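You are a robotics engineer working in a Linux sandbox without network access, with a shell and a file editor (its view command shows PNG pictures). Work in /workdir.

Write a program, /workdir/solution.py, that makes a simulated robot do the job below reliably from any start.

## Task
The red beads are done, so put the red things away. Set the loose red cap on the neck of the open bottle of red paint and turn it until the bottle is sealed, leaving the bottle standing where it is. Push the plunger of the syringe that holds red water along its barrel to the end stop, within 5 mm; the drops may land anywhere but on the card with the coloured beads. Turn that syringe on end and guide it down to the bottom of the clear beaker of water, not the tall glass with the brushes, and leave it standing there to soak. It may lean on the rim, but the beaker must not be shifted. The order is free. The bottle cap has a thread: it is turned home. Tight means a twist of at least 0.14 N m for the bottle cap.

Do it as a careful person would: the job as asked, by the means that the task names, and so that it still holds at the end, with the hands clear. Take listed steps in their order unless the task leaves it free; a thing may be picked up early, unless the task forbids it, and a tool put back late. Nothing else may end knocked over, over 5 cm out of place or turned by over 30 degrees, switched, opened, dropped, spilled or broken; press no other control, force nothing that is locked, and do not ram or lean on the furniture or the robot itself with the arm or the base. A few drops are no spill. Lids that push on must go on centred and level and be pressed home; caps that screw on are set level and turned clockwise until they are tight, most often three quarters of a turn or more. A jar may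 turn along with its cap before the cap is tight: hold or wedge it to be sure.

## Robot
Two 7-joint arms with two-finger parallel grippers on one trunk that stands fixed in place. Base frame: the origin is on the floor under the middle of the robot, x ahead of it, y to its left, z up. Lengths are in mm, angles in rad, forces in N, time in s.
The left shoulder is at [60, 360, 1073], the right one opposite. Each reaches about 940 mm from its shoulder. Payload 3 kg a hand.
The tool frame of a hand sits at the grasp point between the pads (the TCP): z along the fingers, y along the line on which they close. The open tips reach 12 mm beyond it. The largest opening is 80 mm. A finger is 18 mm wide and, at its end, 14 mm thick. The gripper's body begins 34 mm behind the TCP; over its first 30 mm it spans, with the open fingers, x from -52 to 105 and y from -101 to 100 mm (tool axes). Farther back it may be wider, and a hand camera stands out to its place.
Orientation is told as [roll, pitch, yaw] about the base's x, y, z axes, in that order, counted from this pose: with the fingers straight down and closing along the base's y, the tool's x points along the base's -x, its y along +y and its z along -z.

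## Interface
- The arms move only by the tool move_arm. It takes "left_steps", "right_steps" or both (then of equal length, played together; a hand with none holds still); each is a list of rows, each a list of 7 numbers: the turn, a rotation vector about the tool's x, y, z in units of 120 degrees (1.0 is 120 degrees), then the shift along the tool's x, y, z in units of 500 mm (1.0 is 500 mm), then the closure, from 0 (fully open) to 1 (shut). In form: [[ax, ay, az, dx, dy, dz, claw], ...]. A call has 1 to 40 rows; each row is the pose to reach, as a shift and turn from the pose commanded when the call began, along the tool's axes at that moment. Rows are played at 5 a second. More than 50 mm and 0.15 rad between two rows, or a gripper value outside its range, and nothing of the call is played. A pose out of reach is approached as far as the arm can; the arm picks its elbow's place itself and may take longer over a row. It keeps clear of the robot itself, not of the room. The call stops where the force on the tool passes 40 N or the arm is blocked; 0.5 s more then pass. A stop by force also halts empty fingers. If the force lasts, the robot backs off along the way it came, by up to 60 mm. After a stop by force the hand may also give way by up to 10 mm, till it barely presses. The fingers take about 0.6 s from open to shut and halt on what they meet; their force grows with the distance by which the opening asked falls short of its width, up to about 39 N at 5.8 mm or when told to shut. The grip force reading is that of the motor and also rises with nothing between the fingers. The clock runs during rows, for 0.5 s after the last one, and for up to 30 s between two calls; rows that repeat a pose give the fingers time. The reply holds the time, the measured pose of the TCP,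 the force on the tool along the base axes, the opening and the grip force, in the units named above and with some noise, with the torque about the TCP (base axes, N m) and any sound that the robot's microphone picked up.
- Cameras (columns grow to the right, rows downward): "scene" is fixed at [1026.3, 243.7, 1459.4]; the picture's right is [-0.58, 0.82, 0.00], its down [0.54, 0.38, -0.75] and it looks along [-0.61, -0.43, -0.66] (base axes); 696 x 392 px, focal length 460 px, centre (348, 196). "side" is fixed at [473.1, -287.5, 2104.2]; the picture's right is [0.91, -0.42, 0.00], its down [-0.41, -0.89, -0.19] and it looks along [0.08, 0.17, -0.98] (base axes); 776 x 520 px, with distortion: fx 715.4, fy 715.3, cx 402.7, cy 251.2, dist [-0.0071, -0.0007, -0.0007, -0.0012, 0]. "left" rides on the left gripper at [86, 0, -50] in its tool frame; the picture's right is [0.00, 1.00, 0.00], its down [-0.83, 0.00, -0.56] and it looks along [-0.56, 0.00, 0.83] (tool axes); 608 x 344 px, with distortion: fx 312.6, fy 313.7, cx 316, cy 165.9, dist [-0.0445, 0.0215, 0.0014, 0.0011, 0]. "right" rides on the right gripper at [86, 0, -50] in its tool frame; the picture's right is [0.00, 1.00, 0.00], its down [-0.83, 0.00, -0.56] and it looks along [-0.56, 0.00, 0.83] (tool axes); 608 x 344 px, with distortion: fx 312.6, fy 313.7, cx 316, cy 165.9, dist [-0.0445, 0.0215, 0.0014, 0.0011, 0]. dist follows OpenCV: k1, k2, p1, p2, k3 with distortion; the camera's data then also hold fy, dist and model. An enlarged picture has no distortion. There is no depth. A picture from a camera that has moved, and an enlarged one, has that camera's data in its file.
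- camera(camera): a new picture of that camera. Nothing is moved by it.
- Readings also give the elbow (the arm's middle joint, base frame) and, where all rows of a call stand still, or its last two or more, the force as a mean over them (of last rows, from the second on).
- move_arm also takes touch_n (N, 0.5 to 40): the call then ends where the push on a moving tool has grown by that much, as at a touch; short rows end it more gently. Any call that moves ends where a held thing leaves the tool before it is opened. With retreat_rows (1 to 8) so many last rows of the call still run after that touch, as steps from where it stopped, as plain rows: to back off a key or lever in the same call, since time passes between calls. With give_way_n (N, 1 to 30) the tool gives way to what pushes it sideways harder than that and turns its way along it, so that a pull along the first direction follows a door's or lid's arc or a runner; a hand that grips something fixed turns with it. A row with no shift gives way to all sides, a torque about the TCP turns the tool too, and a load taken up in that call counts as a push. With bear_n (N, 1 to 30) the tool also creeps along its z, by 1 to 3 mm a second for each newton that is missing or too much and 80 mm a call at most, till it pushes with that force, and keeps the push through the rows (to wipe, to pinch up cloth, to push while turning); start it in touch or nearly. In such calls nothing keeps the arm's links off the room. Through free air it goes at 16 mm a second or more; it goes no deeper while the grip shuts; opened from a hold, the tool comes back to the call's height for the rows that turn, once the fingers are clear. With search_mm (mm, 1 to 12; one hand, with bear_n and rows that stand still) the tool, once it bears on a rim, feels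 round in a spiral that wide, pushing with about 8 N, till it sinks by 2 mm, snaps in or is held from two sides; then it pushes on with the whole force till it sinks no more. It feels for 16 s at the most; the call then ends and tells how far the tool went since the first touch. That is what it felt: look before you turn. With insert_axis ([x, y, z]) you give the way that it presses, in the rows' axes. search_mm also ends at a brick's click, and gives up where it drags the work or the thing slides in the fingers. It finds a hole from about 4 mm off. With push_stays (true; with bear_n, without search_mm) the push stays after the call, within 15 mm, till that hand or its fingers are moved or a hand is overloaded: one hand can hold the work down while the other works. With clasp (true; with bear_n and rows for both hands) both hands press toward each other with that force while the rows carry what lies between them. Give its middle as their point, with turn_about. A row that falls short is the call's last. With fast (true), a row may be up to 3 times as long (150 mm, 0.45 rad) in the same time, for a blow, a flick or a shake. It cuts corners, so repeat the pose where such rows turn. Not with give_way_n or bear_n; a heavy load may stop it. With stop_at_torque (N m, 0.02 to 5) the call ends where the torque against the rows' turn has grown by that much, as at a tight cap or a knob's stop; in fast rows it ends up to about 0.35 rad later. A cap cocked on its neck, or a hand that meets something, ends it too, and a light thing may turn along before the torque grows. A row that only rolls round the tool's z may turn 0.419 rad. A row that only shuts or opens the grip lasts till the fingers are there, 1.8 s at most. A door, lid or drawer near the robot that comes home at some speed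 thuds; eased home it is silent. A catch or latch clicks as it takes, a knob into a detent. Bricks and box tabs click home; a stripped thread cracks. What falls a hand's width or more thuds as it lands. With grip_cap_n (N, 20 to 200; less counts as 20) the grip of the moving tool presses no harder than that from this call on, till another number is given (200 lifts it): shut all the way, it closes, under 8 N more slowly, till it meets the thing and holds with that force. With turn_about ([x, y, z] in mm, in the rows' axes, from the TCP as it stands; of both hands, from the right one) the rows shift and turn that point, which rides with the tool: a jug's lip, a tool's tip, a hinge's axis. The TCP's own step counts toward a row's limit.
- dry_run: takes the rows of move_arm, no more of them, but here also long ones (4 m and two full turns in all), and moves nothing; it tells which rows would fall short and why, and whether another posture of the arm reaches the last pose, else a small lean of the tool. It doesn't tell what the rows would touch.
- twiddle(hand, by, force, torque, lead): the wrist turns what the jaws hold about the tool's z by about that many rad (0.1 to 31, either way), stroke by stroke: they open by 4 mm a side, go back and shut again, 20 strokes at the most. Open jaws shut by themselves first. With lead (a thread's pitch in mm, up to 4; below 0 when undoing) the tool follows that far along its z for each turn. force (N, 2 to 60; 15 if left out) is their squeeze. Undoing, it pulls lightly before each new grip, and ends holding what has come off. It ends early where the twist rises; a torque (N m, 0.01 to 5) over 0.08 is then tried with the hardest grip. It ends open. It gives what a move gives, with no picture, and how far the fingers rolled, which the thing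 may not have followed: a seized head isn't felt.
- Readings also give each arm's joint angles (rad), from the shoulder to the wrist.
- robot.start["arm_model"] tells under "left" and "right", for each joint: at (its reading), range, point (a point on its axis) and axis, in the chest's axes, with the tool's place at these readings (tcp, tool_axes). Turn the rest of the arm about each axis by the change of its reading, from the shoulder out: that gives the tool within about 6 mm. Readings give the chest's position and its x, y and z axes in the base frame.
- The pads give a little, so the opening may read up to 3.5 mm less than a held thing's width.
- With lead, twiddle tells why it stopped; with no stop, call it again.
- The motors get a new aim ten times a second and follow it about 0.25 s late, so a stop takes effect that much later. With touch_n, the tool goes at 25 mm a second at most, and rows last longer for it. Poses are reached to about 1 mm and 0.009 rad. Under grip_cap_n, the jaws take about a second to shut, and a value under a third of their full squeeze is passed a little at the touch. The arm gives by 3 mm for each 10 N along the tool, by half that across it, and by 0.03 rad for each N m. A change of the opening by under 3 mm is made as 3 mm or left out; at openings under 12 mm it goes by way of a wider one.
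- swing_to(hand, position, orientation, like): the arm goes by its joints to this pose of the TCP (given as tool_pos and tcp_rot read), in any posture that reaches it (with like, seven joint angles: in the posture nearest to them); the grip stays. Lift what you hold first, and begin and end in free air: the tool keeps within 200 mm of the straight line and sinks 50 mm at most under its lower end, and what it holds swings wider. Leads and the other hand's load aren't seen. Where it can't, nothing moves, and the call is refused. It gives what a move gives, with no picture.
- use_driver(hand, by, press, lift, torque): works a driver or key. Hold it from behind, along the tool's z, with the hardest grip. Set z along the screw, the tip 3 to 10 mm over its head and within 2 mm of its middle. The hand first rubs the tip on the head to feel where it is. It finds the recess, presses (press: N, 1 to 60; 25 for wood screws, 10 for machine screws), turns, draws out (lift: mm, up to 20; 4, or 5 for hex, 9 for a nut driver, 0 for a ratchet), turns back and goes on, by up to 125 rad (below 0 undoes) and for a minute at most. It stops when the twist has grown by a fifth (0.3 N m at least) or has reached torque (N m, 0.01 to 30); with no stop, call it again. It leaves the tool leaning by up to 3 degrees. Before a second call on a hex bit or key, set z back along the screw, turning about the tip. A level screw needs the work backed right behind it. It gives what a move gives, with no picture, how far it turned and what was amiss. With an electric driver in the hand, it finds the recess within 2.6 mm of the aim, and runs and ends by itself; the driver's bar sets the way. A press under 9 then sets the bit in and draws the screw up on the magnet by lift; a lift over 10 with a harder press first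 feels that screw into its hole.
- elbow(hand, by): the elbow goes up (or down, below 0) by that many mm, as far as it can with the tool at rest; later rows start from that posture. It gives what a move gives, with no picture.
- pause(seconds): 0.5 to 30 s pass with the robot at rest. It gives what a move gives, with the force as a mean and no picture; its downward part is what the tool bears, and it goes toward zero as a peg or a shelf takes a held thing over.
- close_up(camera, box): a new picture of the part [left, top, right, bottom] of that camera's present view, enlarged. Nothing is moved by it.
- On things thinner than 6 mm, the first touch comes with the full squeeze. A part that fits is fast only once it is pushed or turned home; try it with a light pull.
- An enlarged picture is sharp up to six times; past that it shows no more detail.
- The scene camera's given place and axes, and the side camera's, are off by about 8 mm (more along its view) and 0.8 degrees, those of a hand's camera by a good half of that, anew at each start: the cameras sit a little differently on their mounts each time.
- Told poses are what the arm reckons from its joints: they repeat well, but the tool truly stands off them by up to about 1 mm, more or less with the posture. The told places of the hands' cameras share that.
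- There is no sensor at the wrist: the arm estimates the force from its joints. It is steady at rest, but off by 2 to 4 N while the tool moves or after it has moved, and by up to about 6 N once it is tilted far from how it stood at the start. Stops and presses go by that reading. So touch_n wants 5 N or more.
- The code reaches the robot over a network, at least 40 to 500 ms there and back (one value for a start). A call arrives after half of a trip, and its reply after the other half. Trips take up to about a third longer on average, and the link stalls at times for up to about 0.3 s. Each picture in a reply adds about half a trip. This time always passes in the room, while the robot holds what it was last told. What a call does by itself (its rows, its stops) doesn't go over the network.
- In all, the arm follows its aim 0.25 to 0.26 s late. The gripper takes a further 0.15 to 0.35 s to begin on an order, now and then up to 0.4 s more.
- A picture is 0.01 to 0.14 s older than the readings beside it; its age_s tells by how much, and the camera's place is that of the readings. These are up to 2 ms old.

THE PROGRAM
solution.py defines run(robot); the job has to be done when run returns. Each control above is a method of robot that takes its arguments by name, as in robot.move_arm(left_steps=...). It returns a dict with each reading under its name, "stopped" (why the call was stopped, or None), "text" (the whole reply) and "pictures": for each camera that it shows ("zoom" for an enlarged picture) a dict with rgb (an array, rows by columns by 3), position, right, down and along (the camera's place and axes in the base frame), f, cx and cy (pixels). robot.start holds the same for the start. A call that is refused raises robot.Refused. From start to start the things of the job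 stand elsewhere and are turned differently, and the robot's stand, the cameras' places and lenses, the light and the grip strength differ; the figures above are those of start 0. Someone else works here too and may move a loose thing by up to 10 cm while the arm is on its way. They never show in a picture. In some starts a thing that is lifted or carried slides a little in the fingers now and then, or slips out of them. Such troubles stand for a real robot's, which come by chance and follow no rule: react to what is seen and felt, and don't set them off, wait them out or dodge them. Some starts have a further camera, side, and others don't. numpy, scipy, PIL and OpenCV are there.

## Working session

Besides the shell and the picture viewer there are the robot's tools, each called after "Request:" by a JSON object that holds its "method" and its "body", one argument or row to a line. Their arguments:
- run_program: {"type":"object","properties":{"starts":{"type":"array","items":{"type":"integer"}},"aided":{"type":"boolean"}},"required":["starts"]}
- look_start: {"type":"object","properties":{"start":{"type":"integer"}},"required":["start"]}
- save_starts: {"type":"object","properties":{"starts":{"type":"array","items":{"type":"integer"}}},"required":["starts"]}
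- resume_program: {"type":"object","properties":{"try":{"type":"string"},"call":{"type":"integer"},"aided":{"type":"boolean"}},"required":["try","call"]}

Start 0 reads:
time: 0.0
left_tool_pos: [333.4, 38.4, 1167.5]
left_tcp_rot: [0.0, 0.0, 0.0]
left_force: [0.0, 0.0, 0.0]
left_wrist_torque: [0.0, 0.0, 0.0]
left_grip_width: 80.0
left_grip_force: 0.1
left_joint angles: [0.689, -0.44, 0.15, 2.267, 0.066, 1.311, 0.806]
left_elbow: [5.0, 388.9, 1394.0]
right_tool_pos: [477.3, -340.9, 1132.9]
right_tcp_rot: [-0.002, -0.002, 0.0]
right_force: [0.0, 0.0, 0.0]
right_wrist_torque: [0.0, 0.0, 0.0]
right_grip_width: 80.0
right_grip_force: 0.1
right_joint angles: [0.031, -0.438, 0.012, 2.36, 0.005, 1.218, 0.042]
right_elbow: [0.9, -361.1, 1394.0]
chest position: [0.1, 0.1, 1073.1]
chest axes: [[1.0, 0.0, 0.0], [0.0, 1.0, 0.0], [0.0, 0.0, 1.0]]
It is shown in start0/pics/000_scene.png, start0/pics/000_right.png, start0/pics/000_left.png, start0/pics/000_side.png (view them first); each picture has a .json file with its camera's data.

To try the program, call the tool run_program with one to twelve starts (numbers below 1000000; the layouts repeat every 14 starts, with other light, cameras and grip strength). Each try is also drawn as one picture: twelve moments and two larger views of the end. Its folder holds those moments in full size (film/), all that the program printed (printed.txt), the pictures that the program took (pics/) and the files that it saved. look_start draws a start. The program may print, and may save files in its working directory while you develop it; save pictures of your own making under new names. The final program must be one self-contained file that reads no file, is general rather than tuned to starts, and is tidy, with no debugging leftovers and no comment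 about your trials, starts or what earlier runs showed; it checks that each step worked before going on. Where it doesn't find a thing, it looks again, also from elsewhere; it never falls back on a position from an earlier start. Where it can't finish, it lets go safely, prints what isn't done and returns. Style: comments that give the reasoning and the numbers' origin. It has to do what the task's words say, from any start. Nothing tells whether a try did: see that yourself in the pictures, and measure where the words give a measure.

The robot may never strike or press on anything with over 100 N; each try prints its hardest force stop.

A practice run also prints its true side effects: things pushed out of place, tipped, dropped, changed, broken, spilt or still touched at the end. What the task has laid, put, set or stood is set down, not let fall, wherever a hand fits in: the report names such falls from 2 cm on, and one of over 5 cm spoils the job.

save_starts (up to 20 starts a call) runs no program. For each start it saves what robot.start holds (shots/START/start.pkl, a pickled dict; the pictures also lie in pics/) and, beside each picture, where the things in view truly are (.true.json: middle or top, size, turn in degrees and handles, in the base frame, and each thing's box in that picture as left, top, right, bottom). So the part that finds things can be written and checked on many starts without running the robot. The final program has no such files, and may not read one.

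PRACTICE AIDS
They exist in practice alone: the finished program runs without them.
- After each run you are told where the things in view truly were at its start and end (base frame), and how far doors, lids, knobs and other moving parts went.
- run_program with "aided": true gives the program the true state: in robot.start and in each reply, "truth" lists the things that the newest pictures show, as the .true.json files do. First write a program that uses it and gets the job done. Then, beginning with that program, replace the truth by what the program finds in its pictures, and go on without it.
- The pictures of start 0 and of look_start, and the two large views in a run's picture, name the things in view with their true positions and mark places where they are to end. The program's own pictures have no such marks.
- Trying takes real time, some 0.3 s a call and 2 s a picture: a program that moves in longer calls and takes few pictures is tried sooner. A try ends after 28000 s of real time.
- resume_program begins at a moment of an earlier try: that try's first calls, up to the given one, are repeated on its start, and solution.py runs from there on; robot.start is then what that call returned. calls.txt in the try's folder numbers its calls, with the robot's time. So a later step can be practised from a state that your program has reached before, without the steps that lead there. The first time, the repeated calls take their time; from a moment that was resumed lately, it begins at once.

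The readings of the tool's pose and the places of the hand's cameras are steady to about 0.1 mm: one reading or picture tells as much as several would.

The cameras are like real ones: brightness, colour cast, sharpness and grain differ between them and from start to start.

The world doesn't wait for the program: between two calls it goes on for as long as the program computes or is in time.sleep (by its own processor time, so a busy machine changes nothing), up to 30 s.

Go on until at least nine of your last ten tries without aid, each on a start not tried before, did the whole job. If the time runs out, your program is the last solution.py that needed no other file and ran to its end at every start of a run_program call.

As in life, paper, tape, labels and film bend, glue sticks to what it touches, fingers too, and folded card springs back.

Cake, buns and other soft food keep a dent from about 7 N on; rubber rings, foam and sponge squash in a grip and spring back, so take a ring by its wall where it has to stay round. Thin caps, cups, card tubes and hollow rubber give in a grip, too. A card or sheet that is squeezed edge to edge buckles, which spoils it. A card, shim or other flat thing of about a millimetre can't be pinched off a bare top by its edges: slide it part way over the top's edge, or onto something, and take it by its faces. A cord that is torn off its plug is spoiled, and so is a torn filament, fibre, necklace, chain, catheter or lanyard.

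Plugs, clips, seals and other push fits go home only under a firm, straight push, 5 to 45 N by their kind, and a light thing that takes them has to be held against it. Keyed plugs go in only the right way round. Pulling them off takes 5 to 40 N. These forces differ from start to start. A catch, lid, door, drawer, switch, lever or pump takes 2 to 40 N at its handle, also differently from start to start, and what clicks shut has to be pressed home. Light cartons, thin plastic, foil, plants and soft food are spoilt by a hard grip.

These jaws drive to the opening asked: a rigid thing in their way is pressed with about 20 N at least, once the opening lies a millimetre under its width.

```bash
cd /workdir; ls -laR . | head -50; cat start0/pics/*.json; nproc; free -g; python3 -V; pip list 2>/dev/null
```

```text
.:
total 16
drwxr-xr-x  4 agent agent 4096 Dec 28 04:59 .
drwxr-xr-x 22 root  root  4096 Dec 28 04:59 ..
drwxr-xr-x  2 agent agent 4096 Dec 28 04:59 pics
drwxr-xr-x  3 agent agent 4096 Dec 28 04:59 start0

./pics:
total 8
drwxr-xr-x 2 agent agent 4096 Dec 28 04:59 .
drwxr-xr-x 4 agent agent 4096 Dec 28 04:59 ..

./start0:
total 12
drwxr-xr-x 3 agent agent 4096 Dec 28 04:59 .
drwxr-xr-x 4 agent agent 4096 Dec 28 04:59 ..
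drwxr-xr-x 2 agent agent 4096 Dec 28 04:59 pics

./start0/pics:
total 1612
drwxr-xr-x 2 agent agent   4096 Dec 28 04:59 .
drwxr-xr-x 3 agent agent   4096 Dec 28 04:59 ..
-rw-r--r-- 1 agent agent    269 Jan  1  1970 000_left.json
-rw-r--r-- 1 agent agent 314686 Jan  1  1970 000_left.png
-rw-r--r-- 1 agent agent    273 Jan  1  1970 000_right.json
-rw-r--r-- 1 agent agent 293409 Jan  1  1970 000_right.png
-rw-r--r-- 1 agent agent    195 Jan  1  1970 000_scene.json
-rw-r--r-- 1 agent agent 442822 Jan  1  1970 000_scene.png
-rw-r--r-- 1 agent agent    278 Jan  1  1970 000_side.json
-rw-r--r-- 1 agent agent 565742 Jan  1  1970 000_side.png
{"position": [247.7, 37.9, 1218.6], "right": [0.0015, 1.0, -0.0014], "down": [0.8271, -0.0005, 0.562], "along": [0.562, -0.002, -0.8271], "f": 312.6, "cx": 316.0, "cy": 165.9, "fy": 313.7, "dist": [-0.0445, 0.0215, 0.0014, 0.0011, 0], "model": "radial", "age_s": 0.038}{"position": [391.0, -341.3, 1183.0], "right": [0.0007, 1.0, -0.0018], "down": [0.8262, 0.0005, 0.5633], "along": [0.5633, -0.0019, -0.8262], "f": 312.6, "cx": 316.0, "cy": 165.9, "fy": 313.7, "dist": [-0.0445, 0.0215, 0.0014, 0.0011, 0], "model": "radial", "age_s": 0.036}{"position": [1026.3, 243.7, 1459.4], "right": [-0.5766, 0.817, 0.0], "down": [0.5412, 0.3819, -0.7491], "along": [-0.6121, -0.432, -0.6624], "f": 460.4, "cx": 348.0, "cy": 196.0, "age_s": 0.091}{"position": [473.1, -287.5, 2104.2], "right": [0.9082, -0.4185, 0.0], "down": [-0.4109, -0.8917, -0.1897], "along": [0.0794, 0.1722, -0.9819], "f": 715.4, "cx": 402.7, "cy": 251.2, "fy": 715.3, "dist": [-0.0071, -0.0007, -0.0007, -0.0012, 0], "model": "radial", "age_s": 0.079}2
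               total        used        free      shared  buff/cache   available
Mem:               3           0           3           0           0           3
Swap:              0           0           0
Python 3.13.15
```

View /workdir/start0/pics/000_scene.png

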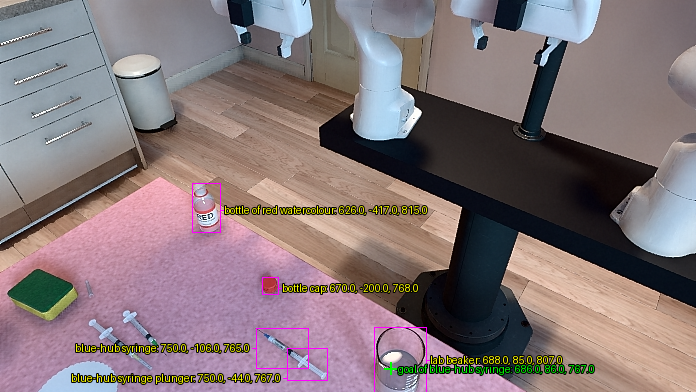

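View /workdir/start0/pics/000_right.png

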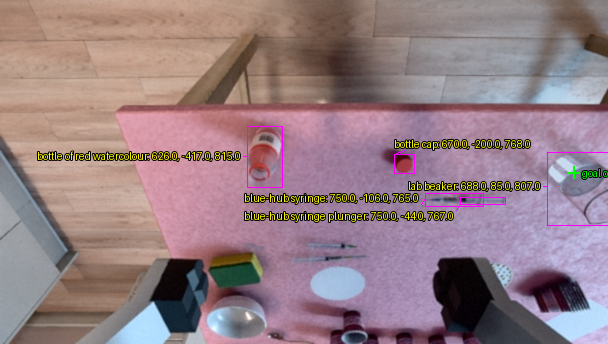

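View /workdir/start0/pics/000_left.png

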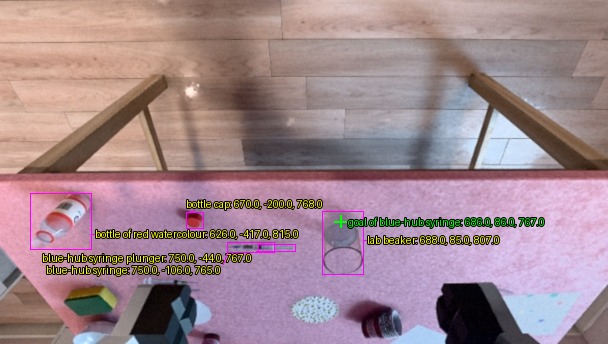

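View /workdir/start0/pics/000_side.png

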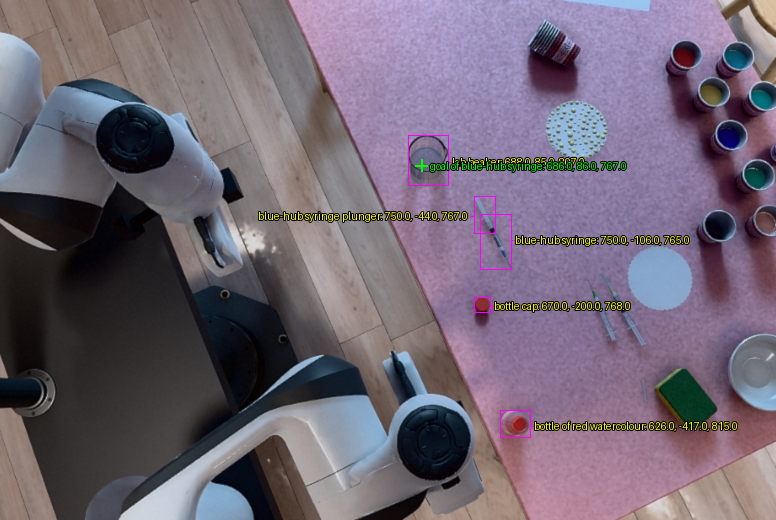

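Request:
{"method": "save_starts", "body": {
  "starts": [0,1,2,3,4,5,6,7,8,9,10,11,12,13,14,15,16,17,18,19]
}}

```text
shots/0: start.pkl, pics/000_scene.true.json, pics/000_right.true.json, pics/000_left.true.json, pics/000_side.true.json
shots/1: start.pkl, pics/000_scene.true.json, pics/000_right.true.json, pics/000_left.true.json, pics/000_side.true.json
shots/2: start.pkl, pics/000_scene.true.json, pics/000_right.true.json, pics/000_left.true.json, pics/000_side.true.json
shots/3: start.pkl, pics/000_scene.true.json, pics/000_right.true.json, pics/000_left.true.json, pics/000_side.true.json
shots/4: start.pkl, pics/000_scene.true.json, pics/000_right.true.json, pics/000_left.true.json, pics/000_side.true.json
shots/5: start.pkl, pics/000_scene.true.json, pics/000_right.true.json, pics/000_left.true.json, pics/000_side.true.json
shots/6: start.pkl, pics/000_scene.true.json, pics/000_right.true.json, pics/000_left.true.json, pics/000_side.true.json
shots/7: start.pkl, pics/000_scene.true.json, pics/000_right.true.json, pics/000_left.true.json, pics/000_side.true.json
shots/8: start.pkl, pics/000_scene.true.json, pics/000_right.true.json, pics/000_left.true.json, pics/000_side.true.json
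shots/9: start.pkl, pics/000_scene.true.json, pics/000_right.true.json, pics/000_left.true.json, pics/000_side.true.json
shots/10: start.pkl, pics/000_scene.true.json, pics/000_right.true.json, pics/000_left.true.json, pics/000_side.true.json
shots/11: start.pkl, pics/000_scene.true.json, pics/000_right.true.json, pics/000_left.true.json, pics/000_side.true.json
shots/12: start.pkl, pics/000_scene.true.json, pics/000_right.true.json, pics/000_left.true.json, pics/000_side.true.json
shots/13: start.pkl, pics/000_scene.true.json, pics/000_right.true.json, pics/000_left.true.json, pics/000_side.true.json
shots/14: start.pkl, pics/000_scene.true.json, pics/000_right.true.json, pics/000_left.true.json, pics/000_side.true.json
shots/15: start.pkl, pics/000_scene.true.json, pics/000_right.true.json, pics/000_left.true.json, pics/000_side.true.json
shots/16: start.pkl, pics/000_scene.true.json, pics/000_right.true.json, pics/000_left.true.json, pics/000_side.true.json
shots/17: start.pkl, pics/000_scene.true.json, pics/000_right.true.json, pics/000_left.true.json, pics/000_side.true.json
shots/18: start.pkl, pics/000_scene.true.json, pics/000_right.true.json, pics/000_left.true.json, pics/000_side.true.json
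shots/19: start.pkl, pics/000_scene.true.json, pics/000_right.true.json, pics/000_left.true.json, pics/000_side.true.json
```

```bash
cd /workdir; ls shots shots/0 shots/0/pics; cat shots/0/pics/*scene*.true.json; python3 -c "
import pickle
s=pickle.load(open('shots/0/start.pkl','rb'))
for k,v in s.items():
    if k!='pictures': print(k, ':', v)
for k,v in s['pictures'].items(): print(k,{a:(b if a!='rgb' else b.shape) for a,b in v.items()})
"; python3 -c "import cv2, scipy, numpy, PIL; print(cv2.__version__, scipy.__version__, numpy.__version__, PIL.__version__)"; python3 -c "import matplotlib"; python3 -c "import sklearn"; python3 -c "import torch"; which gcc g++ cc
```

```text
shots:
0
1
10
11
12
13
14
15
16
17
18
19
2
3
4
5
6
7
8
9

shots/0:
pics
start.pkl

shots/0/pics:
000_left.json
000_left.png
000_left.true.json
000_right.json
000_right.png
000_right.true.json
000_scene.json
000_scene.png
000_scene.true.json
000_side.json
000_side.png
000_side.true.json
{"time_s": 0.0, "things": [{"name": "bottle of red watercolour", "centre": [626.0, -417.0, 815.0], "size": [42.0, 42.0, 110.0], "yaw": 133.0, "tilt": 0, "foot_top_z": [760.0, 870.0], "box": [192, 183, 220, 232]}, {"name": "blue-hub syringe plunger", "centre": [750.0, -44.0, 767.0], "handles": [[750.0, -8.0, 767.0]], "moves": "slides", "axis": [0.0, 1.0, 0.02], "now": 30.6, "shut_open": [0.0, 53.0], "box": [287, 348, 327, 380]}, {"name": "blue-hub syringe", "centre": [750.0, -106.0, 765.0], "size": [24.0, 13.0, 112.0], "yaw": 0.0, "tilt": 91, "foot_top_z": [758.0, 773.0], "box": [256, 328, 308, 368]}, {"name": "lab beaker", "centre": [688.0, 85.0, 807.0], "size": [75.0, 71.0, 95.0], "yaw": 160.0, "tilt": 0, "foot_top_z": [760.0, 855.0], "box": [374, 327, 426, 392]}, {"name": "bottle cap", "centre": [670.0, -200.0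, 768.0], "size": [28.0, 28.0, 16.0], "yaw": -90.0, "tilt": 0, "foot_top_z": [760.0, 776.0], "box": [262, 277, 278, 294]}]}stopped : None
text : time: 0.0
left_tool_pos: [333.4, 38.4, 1167.5]
left_tcp_rot: [0.0, 0.0, 0.0]
left_force: [0.0, 0.0, 0.0]
left_wrist_torque: [0.0, 0.0, 0.0]
left_grip_width: 80.0
left_grip_force: 0.1
left_joint angles: [0.689, -0.44, 0.15, 2.267, 0.066, 1.311, 0.806]
left_elbow: [5.0, 388.9, 1394.0]
right_tool_pos: [477.3, -340.9, 1132.9]
right_tcp_rot: [-0.002, -0.002, 0.0]
right_force: [0.0, 0.0, 0.0]
right_wrist_torque: [0.0, 0.0, 0.0]
right_grip_width: 80.0
right_grip_force: 0.1
right_joint angles: [0.031, -0.438, 0.012, 2.36, 0.005, 1.218, 0.042]
right_elbow: [0.9, -361.1, 1394.0]
chest position: [0.1, 0.1, 1073.1]
chest axes: [[1.0, 0.0, 0.0], [0.0, 1.0, 0.0], [0.0, 0.0, 1.0]]
time : 0.0
left_tool_pos : [333.4, 38.4, 1167.5]
left_tcp_rot : [0.0, 0.0, 0.0]
left_force : [0.0, 0.0, 0.0]
left_wrist_torque : [0.0, 0.0, 0.0]
left_grip_width : 80.0
left_grip_force : 0.1
left_joint angles : [0.689, -0.44, 0.15, 2.267, 0.066, 1.311, 0.806]
left_elbow : [5.0, 388.9, 1394.0]
right_tool_pos : [477.3, -340.9, 1132.9]
right_tcp_rot : [-0.002, -0.002, 0.0]
right_force : [0.0, 0.0, 0.0]
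right_wrist_torque : [0.0, 0.0, 0.0]
right_grip_width : 80.0
right_grip_force : 0.1
right_joint angles : [0.031, -0.438, 0.012, 2.36, 0.005, 1.218, 0.042]
right_elbow : [0.9, -361.1, 1394.0]
chest position : [0.1, 0.1, 1073.1]
chest axes : [[1.0, 0.0, 0.0], [0.0, 1.0, 0.0], [0.0, 0.0, 1.0]]
arm_model : {'left': {'at': [0.68853, -0.44017, 0.1494, 2.26718, 0.0665, 1.31092, 0.80617], 'range': [[-2.86234, 2.86234], [-1.72788, 1.72788], [-2.86234, 2.86234], [0.10472, 3.03687], [-2.86234, 2.86234], [-0.57596, 3.12414], [-3.64774, 2.07694]], 'point': [[60.0, 360.0, 0.0], [60.0, 360.0, 0.0], [-44.0, 445.6, 285.9], [5.2, 389.2, 320.6], [272.6, 102.1, 301.5], [272.6, 102.1, 301.5], [333.4, 38.5, 194.5]], 'axis': [[0.0, 0.0, -1.0], [0.6354, 0.7722, 0.0], [0.329, -0.2708, -0.9047], [0.7323, 0.678, 0.0634], [-0.6684, 0.698, 0.257], [0.7221, 0.6918, -0.0008], [0.0006, 0.0006, 1.0]], 'slides': [False, False, False, False, False, False, False], 'tcp': [333.4, 38.5, 94.5], 'tool_axes': [[-1.0, 0.0006, 0.0006], [0.0006, 1.0, -0.0006], [-0.0006, -0.0006, -1.0]]}, 'right': {'at': [0.03159, -0.43808, 0.01257, 2.35986, 0.00454, 1.21876, 0.04102], 'range': [[-2.86234, 2.86234], [-1.72788, 1.72788], [-2.86234, 2.86234], [0.10472, 3.03687], [-2.86234, 2.86234], [-0.57596, 3.12414], [-3.64774, 2.07694]], 'point': [[60.0, -360.0, 0.0], [60.0, -360.0, 0.0], [-74.0, -364.2, 286.2], [0.6, -360.8, 321.2], [389.2, -344.4, 266.6], [389.2, -344.4, 266.6], [477.3, -340.9, 159.7]], 'axis': [[0.0, 0.0, 1.0], [-0.0315, 0.9995, 0.0], [-0.424, -0.0134, 0.9056], [-0.043, 0.9991, -0.0054], [0.9382, 0.0385, -0.3439], [-0.0414, 0.9991, -0.0011], [0.0011, -0.0011, -1.0]], 'slides': [False, False, False, False, False, False, False], 'tcp': [477.4, -341.0, 59.7], 'tool_axes': [[-1.0, -0.0003, -0.0011], [-0.0003, 1.0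, -0.0011], [0.0011, -0.0011, -1.0]]}}
scene {'position': array([1026.3,  243.7, 1459.4]), 'right': array([-0.5766,  0.817 ,  0.    ]), 'down': array([ 0.5412,  0.3819, -0.7491]), 'along': array([-0.6121, -0.432 , -0.6624]), 'f': 460.4, 'cx': 348.0, 'cy': 196.0, 'age_s': 0.091, 'rgb': (392, 696, 3)}
right {'position': array([ 391. , -341.3, 1183. ]), 'right': array([ 7.0e-04,  1.0e+00, -1.8e-03]), 'down': array([8.262e-01, 5.000e-04, 5.633e-01]), 'along': array([ 0.5633, -0.0019, -0.8262]), 'f': 312.6, 'cx': 316.0, 'cy': 165.9, 'fy': 313.7, 'dist': array([-0.0445,  0.0215,  0.0014,  0.0011,  0.    ]), 'model': 'radial', 'age_s': 0.036, 'rgb': (344, 608, 3)}
left {'position': array([ 247.7,   37.9, 1218.6]), 'right': array([ 0.0015,  1.    , -0.0014]), 'down': array([ 8.271e-01, -5.000e-04,  5.620e-01]), 'along': array([ 0.562 , -0.002 , -0.8271]), 'f': 312.6, 'cx': 316.0, 'cy': 165.9, 'fy': 313.7, 'dist': array([-0.0445,  0.0215,  0.0014,  0.0011,  0.    ]), 'model': 'radial', 'age_s': 0.038, 'rgb': (344, 608, 3)}
side {'position': array([ 473.1, -287.5, 2104.2]), 'right': array([ 0.9082, -0.4185,  0.    ]), 'down': array([-0.4109, -0.8917, -0.1897]), 'along': array([ 0.0794,  0.1722, -0.9819]), 'f': 715.4, 'cx': 402.7, 'cy': 251.2, 'fy': 715.3, 'dist': array([-0.0071, -0.0007, -0.0007, -0.0012,  0.    ]), 'model': 'radial', 'age_s': 0.079, 'rgb': (520, 776, 3)}
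4.12.0 1.16.1 2.3.5 12.3.0Traceback (most recent call last):
  File "<string>", line 1, in <module>
    import matplotlib
ModuleNotFoundError: No module named 'matplotlib'
Traceback (most recent call last):
  File "<string>", line 1, in <module>
    import sklearn
ModuleNotFoundError: No module named 'sklearn'
Traceback (most recent call last):
  File "<string>", line 1, in <module>
    import torch
ModuleNotFoundError: No module named 'torch'
which: no gcc in (/usr/local/sbin:/usr/local/bin:/usr/sbin:/usr/bin:/sbin:/bin)
which: no g++ in (/usr/local/sbin:/usr/local/bin:/usr/sbin:/usr/bin:/sbin:/bin)
which: no cc in (/usr/local/sbin:/usr/local/bin:/usr/sbin:/usr/bin:/sbin:/bin)
```

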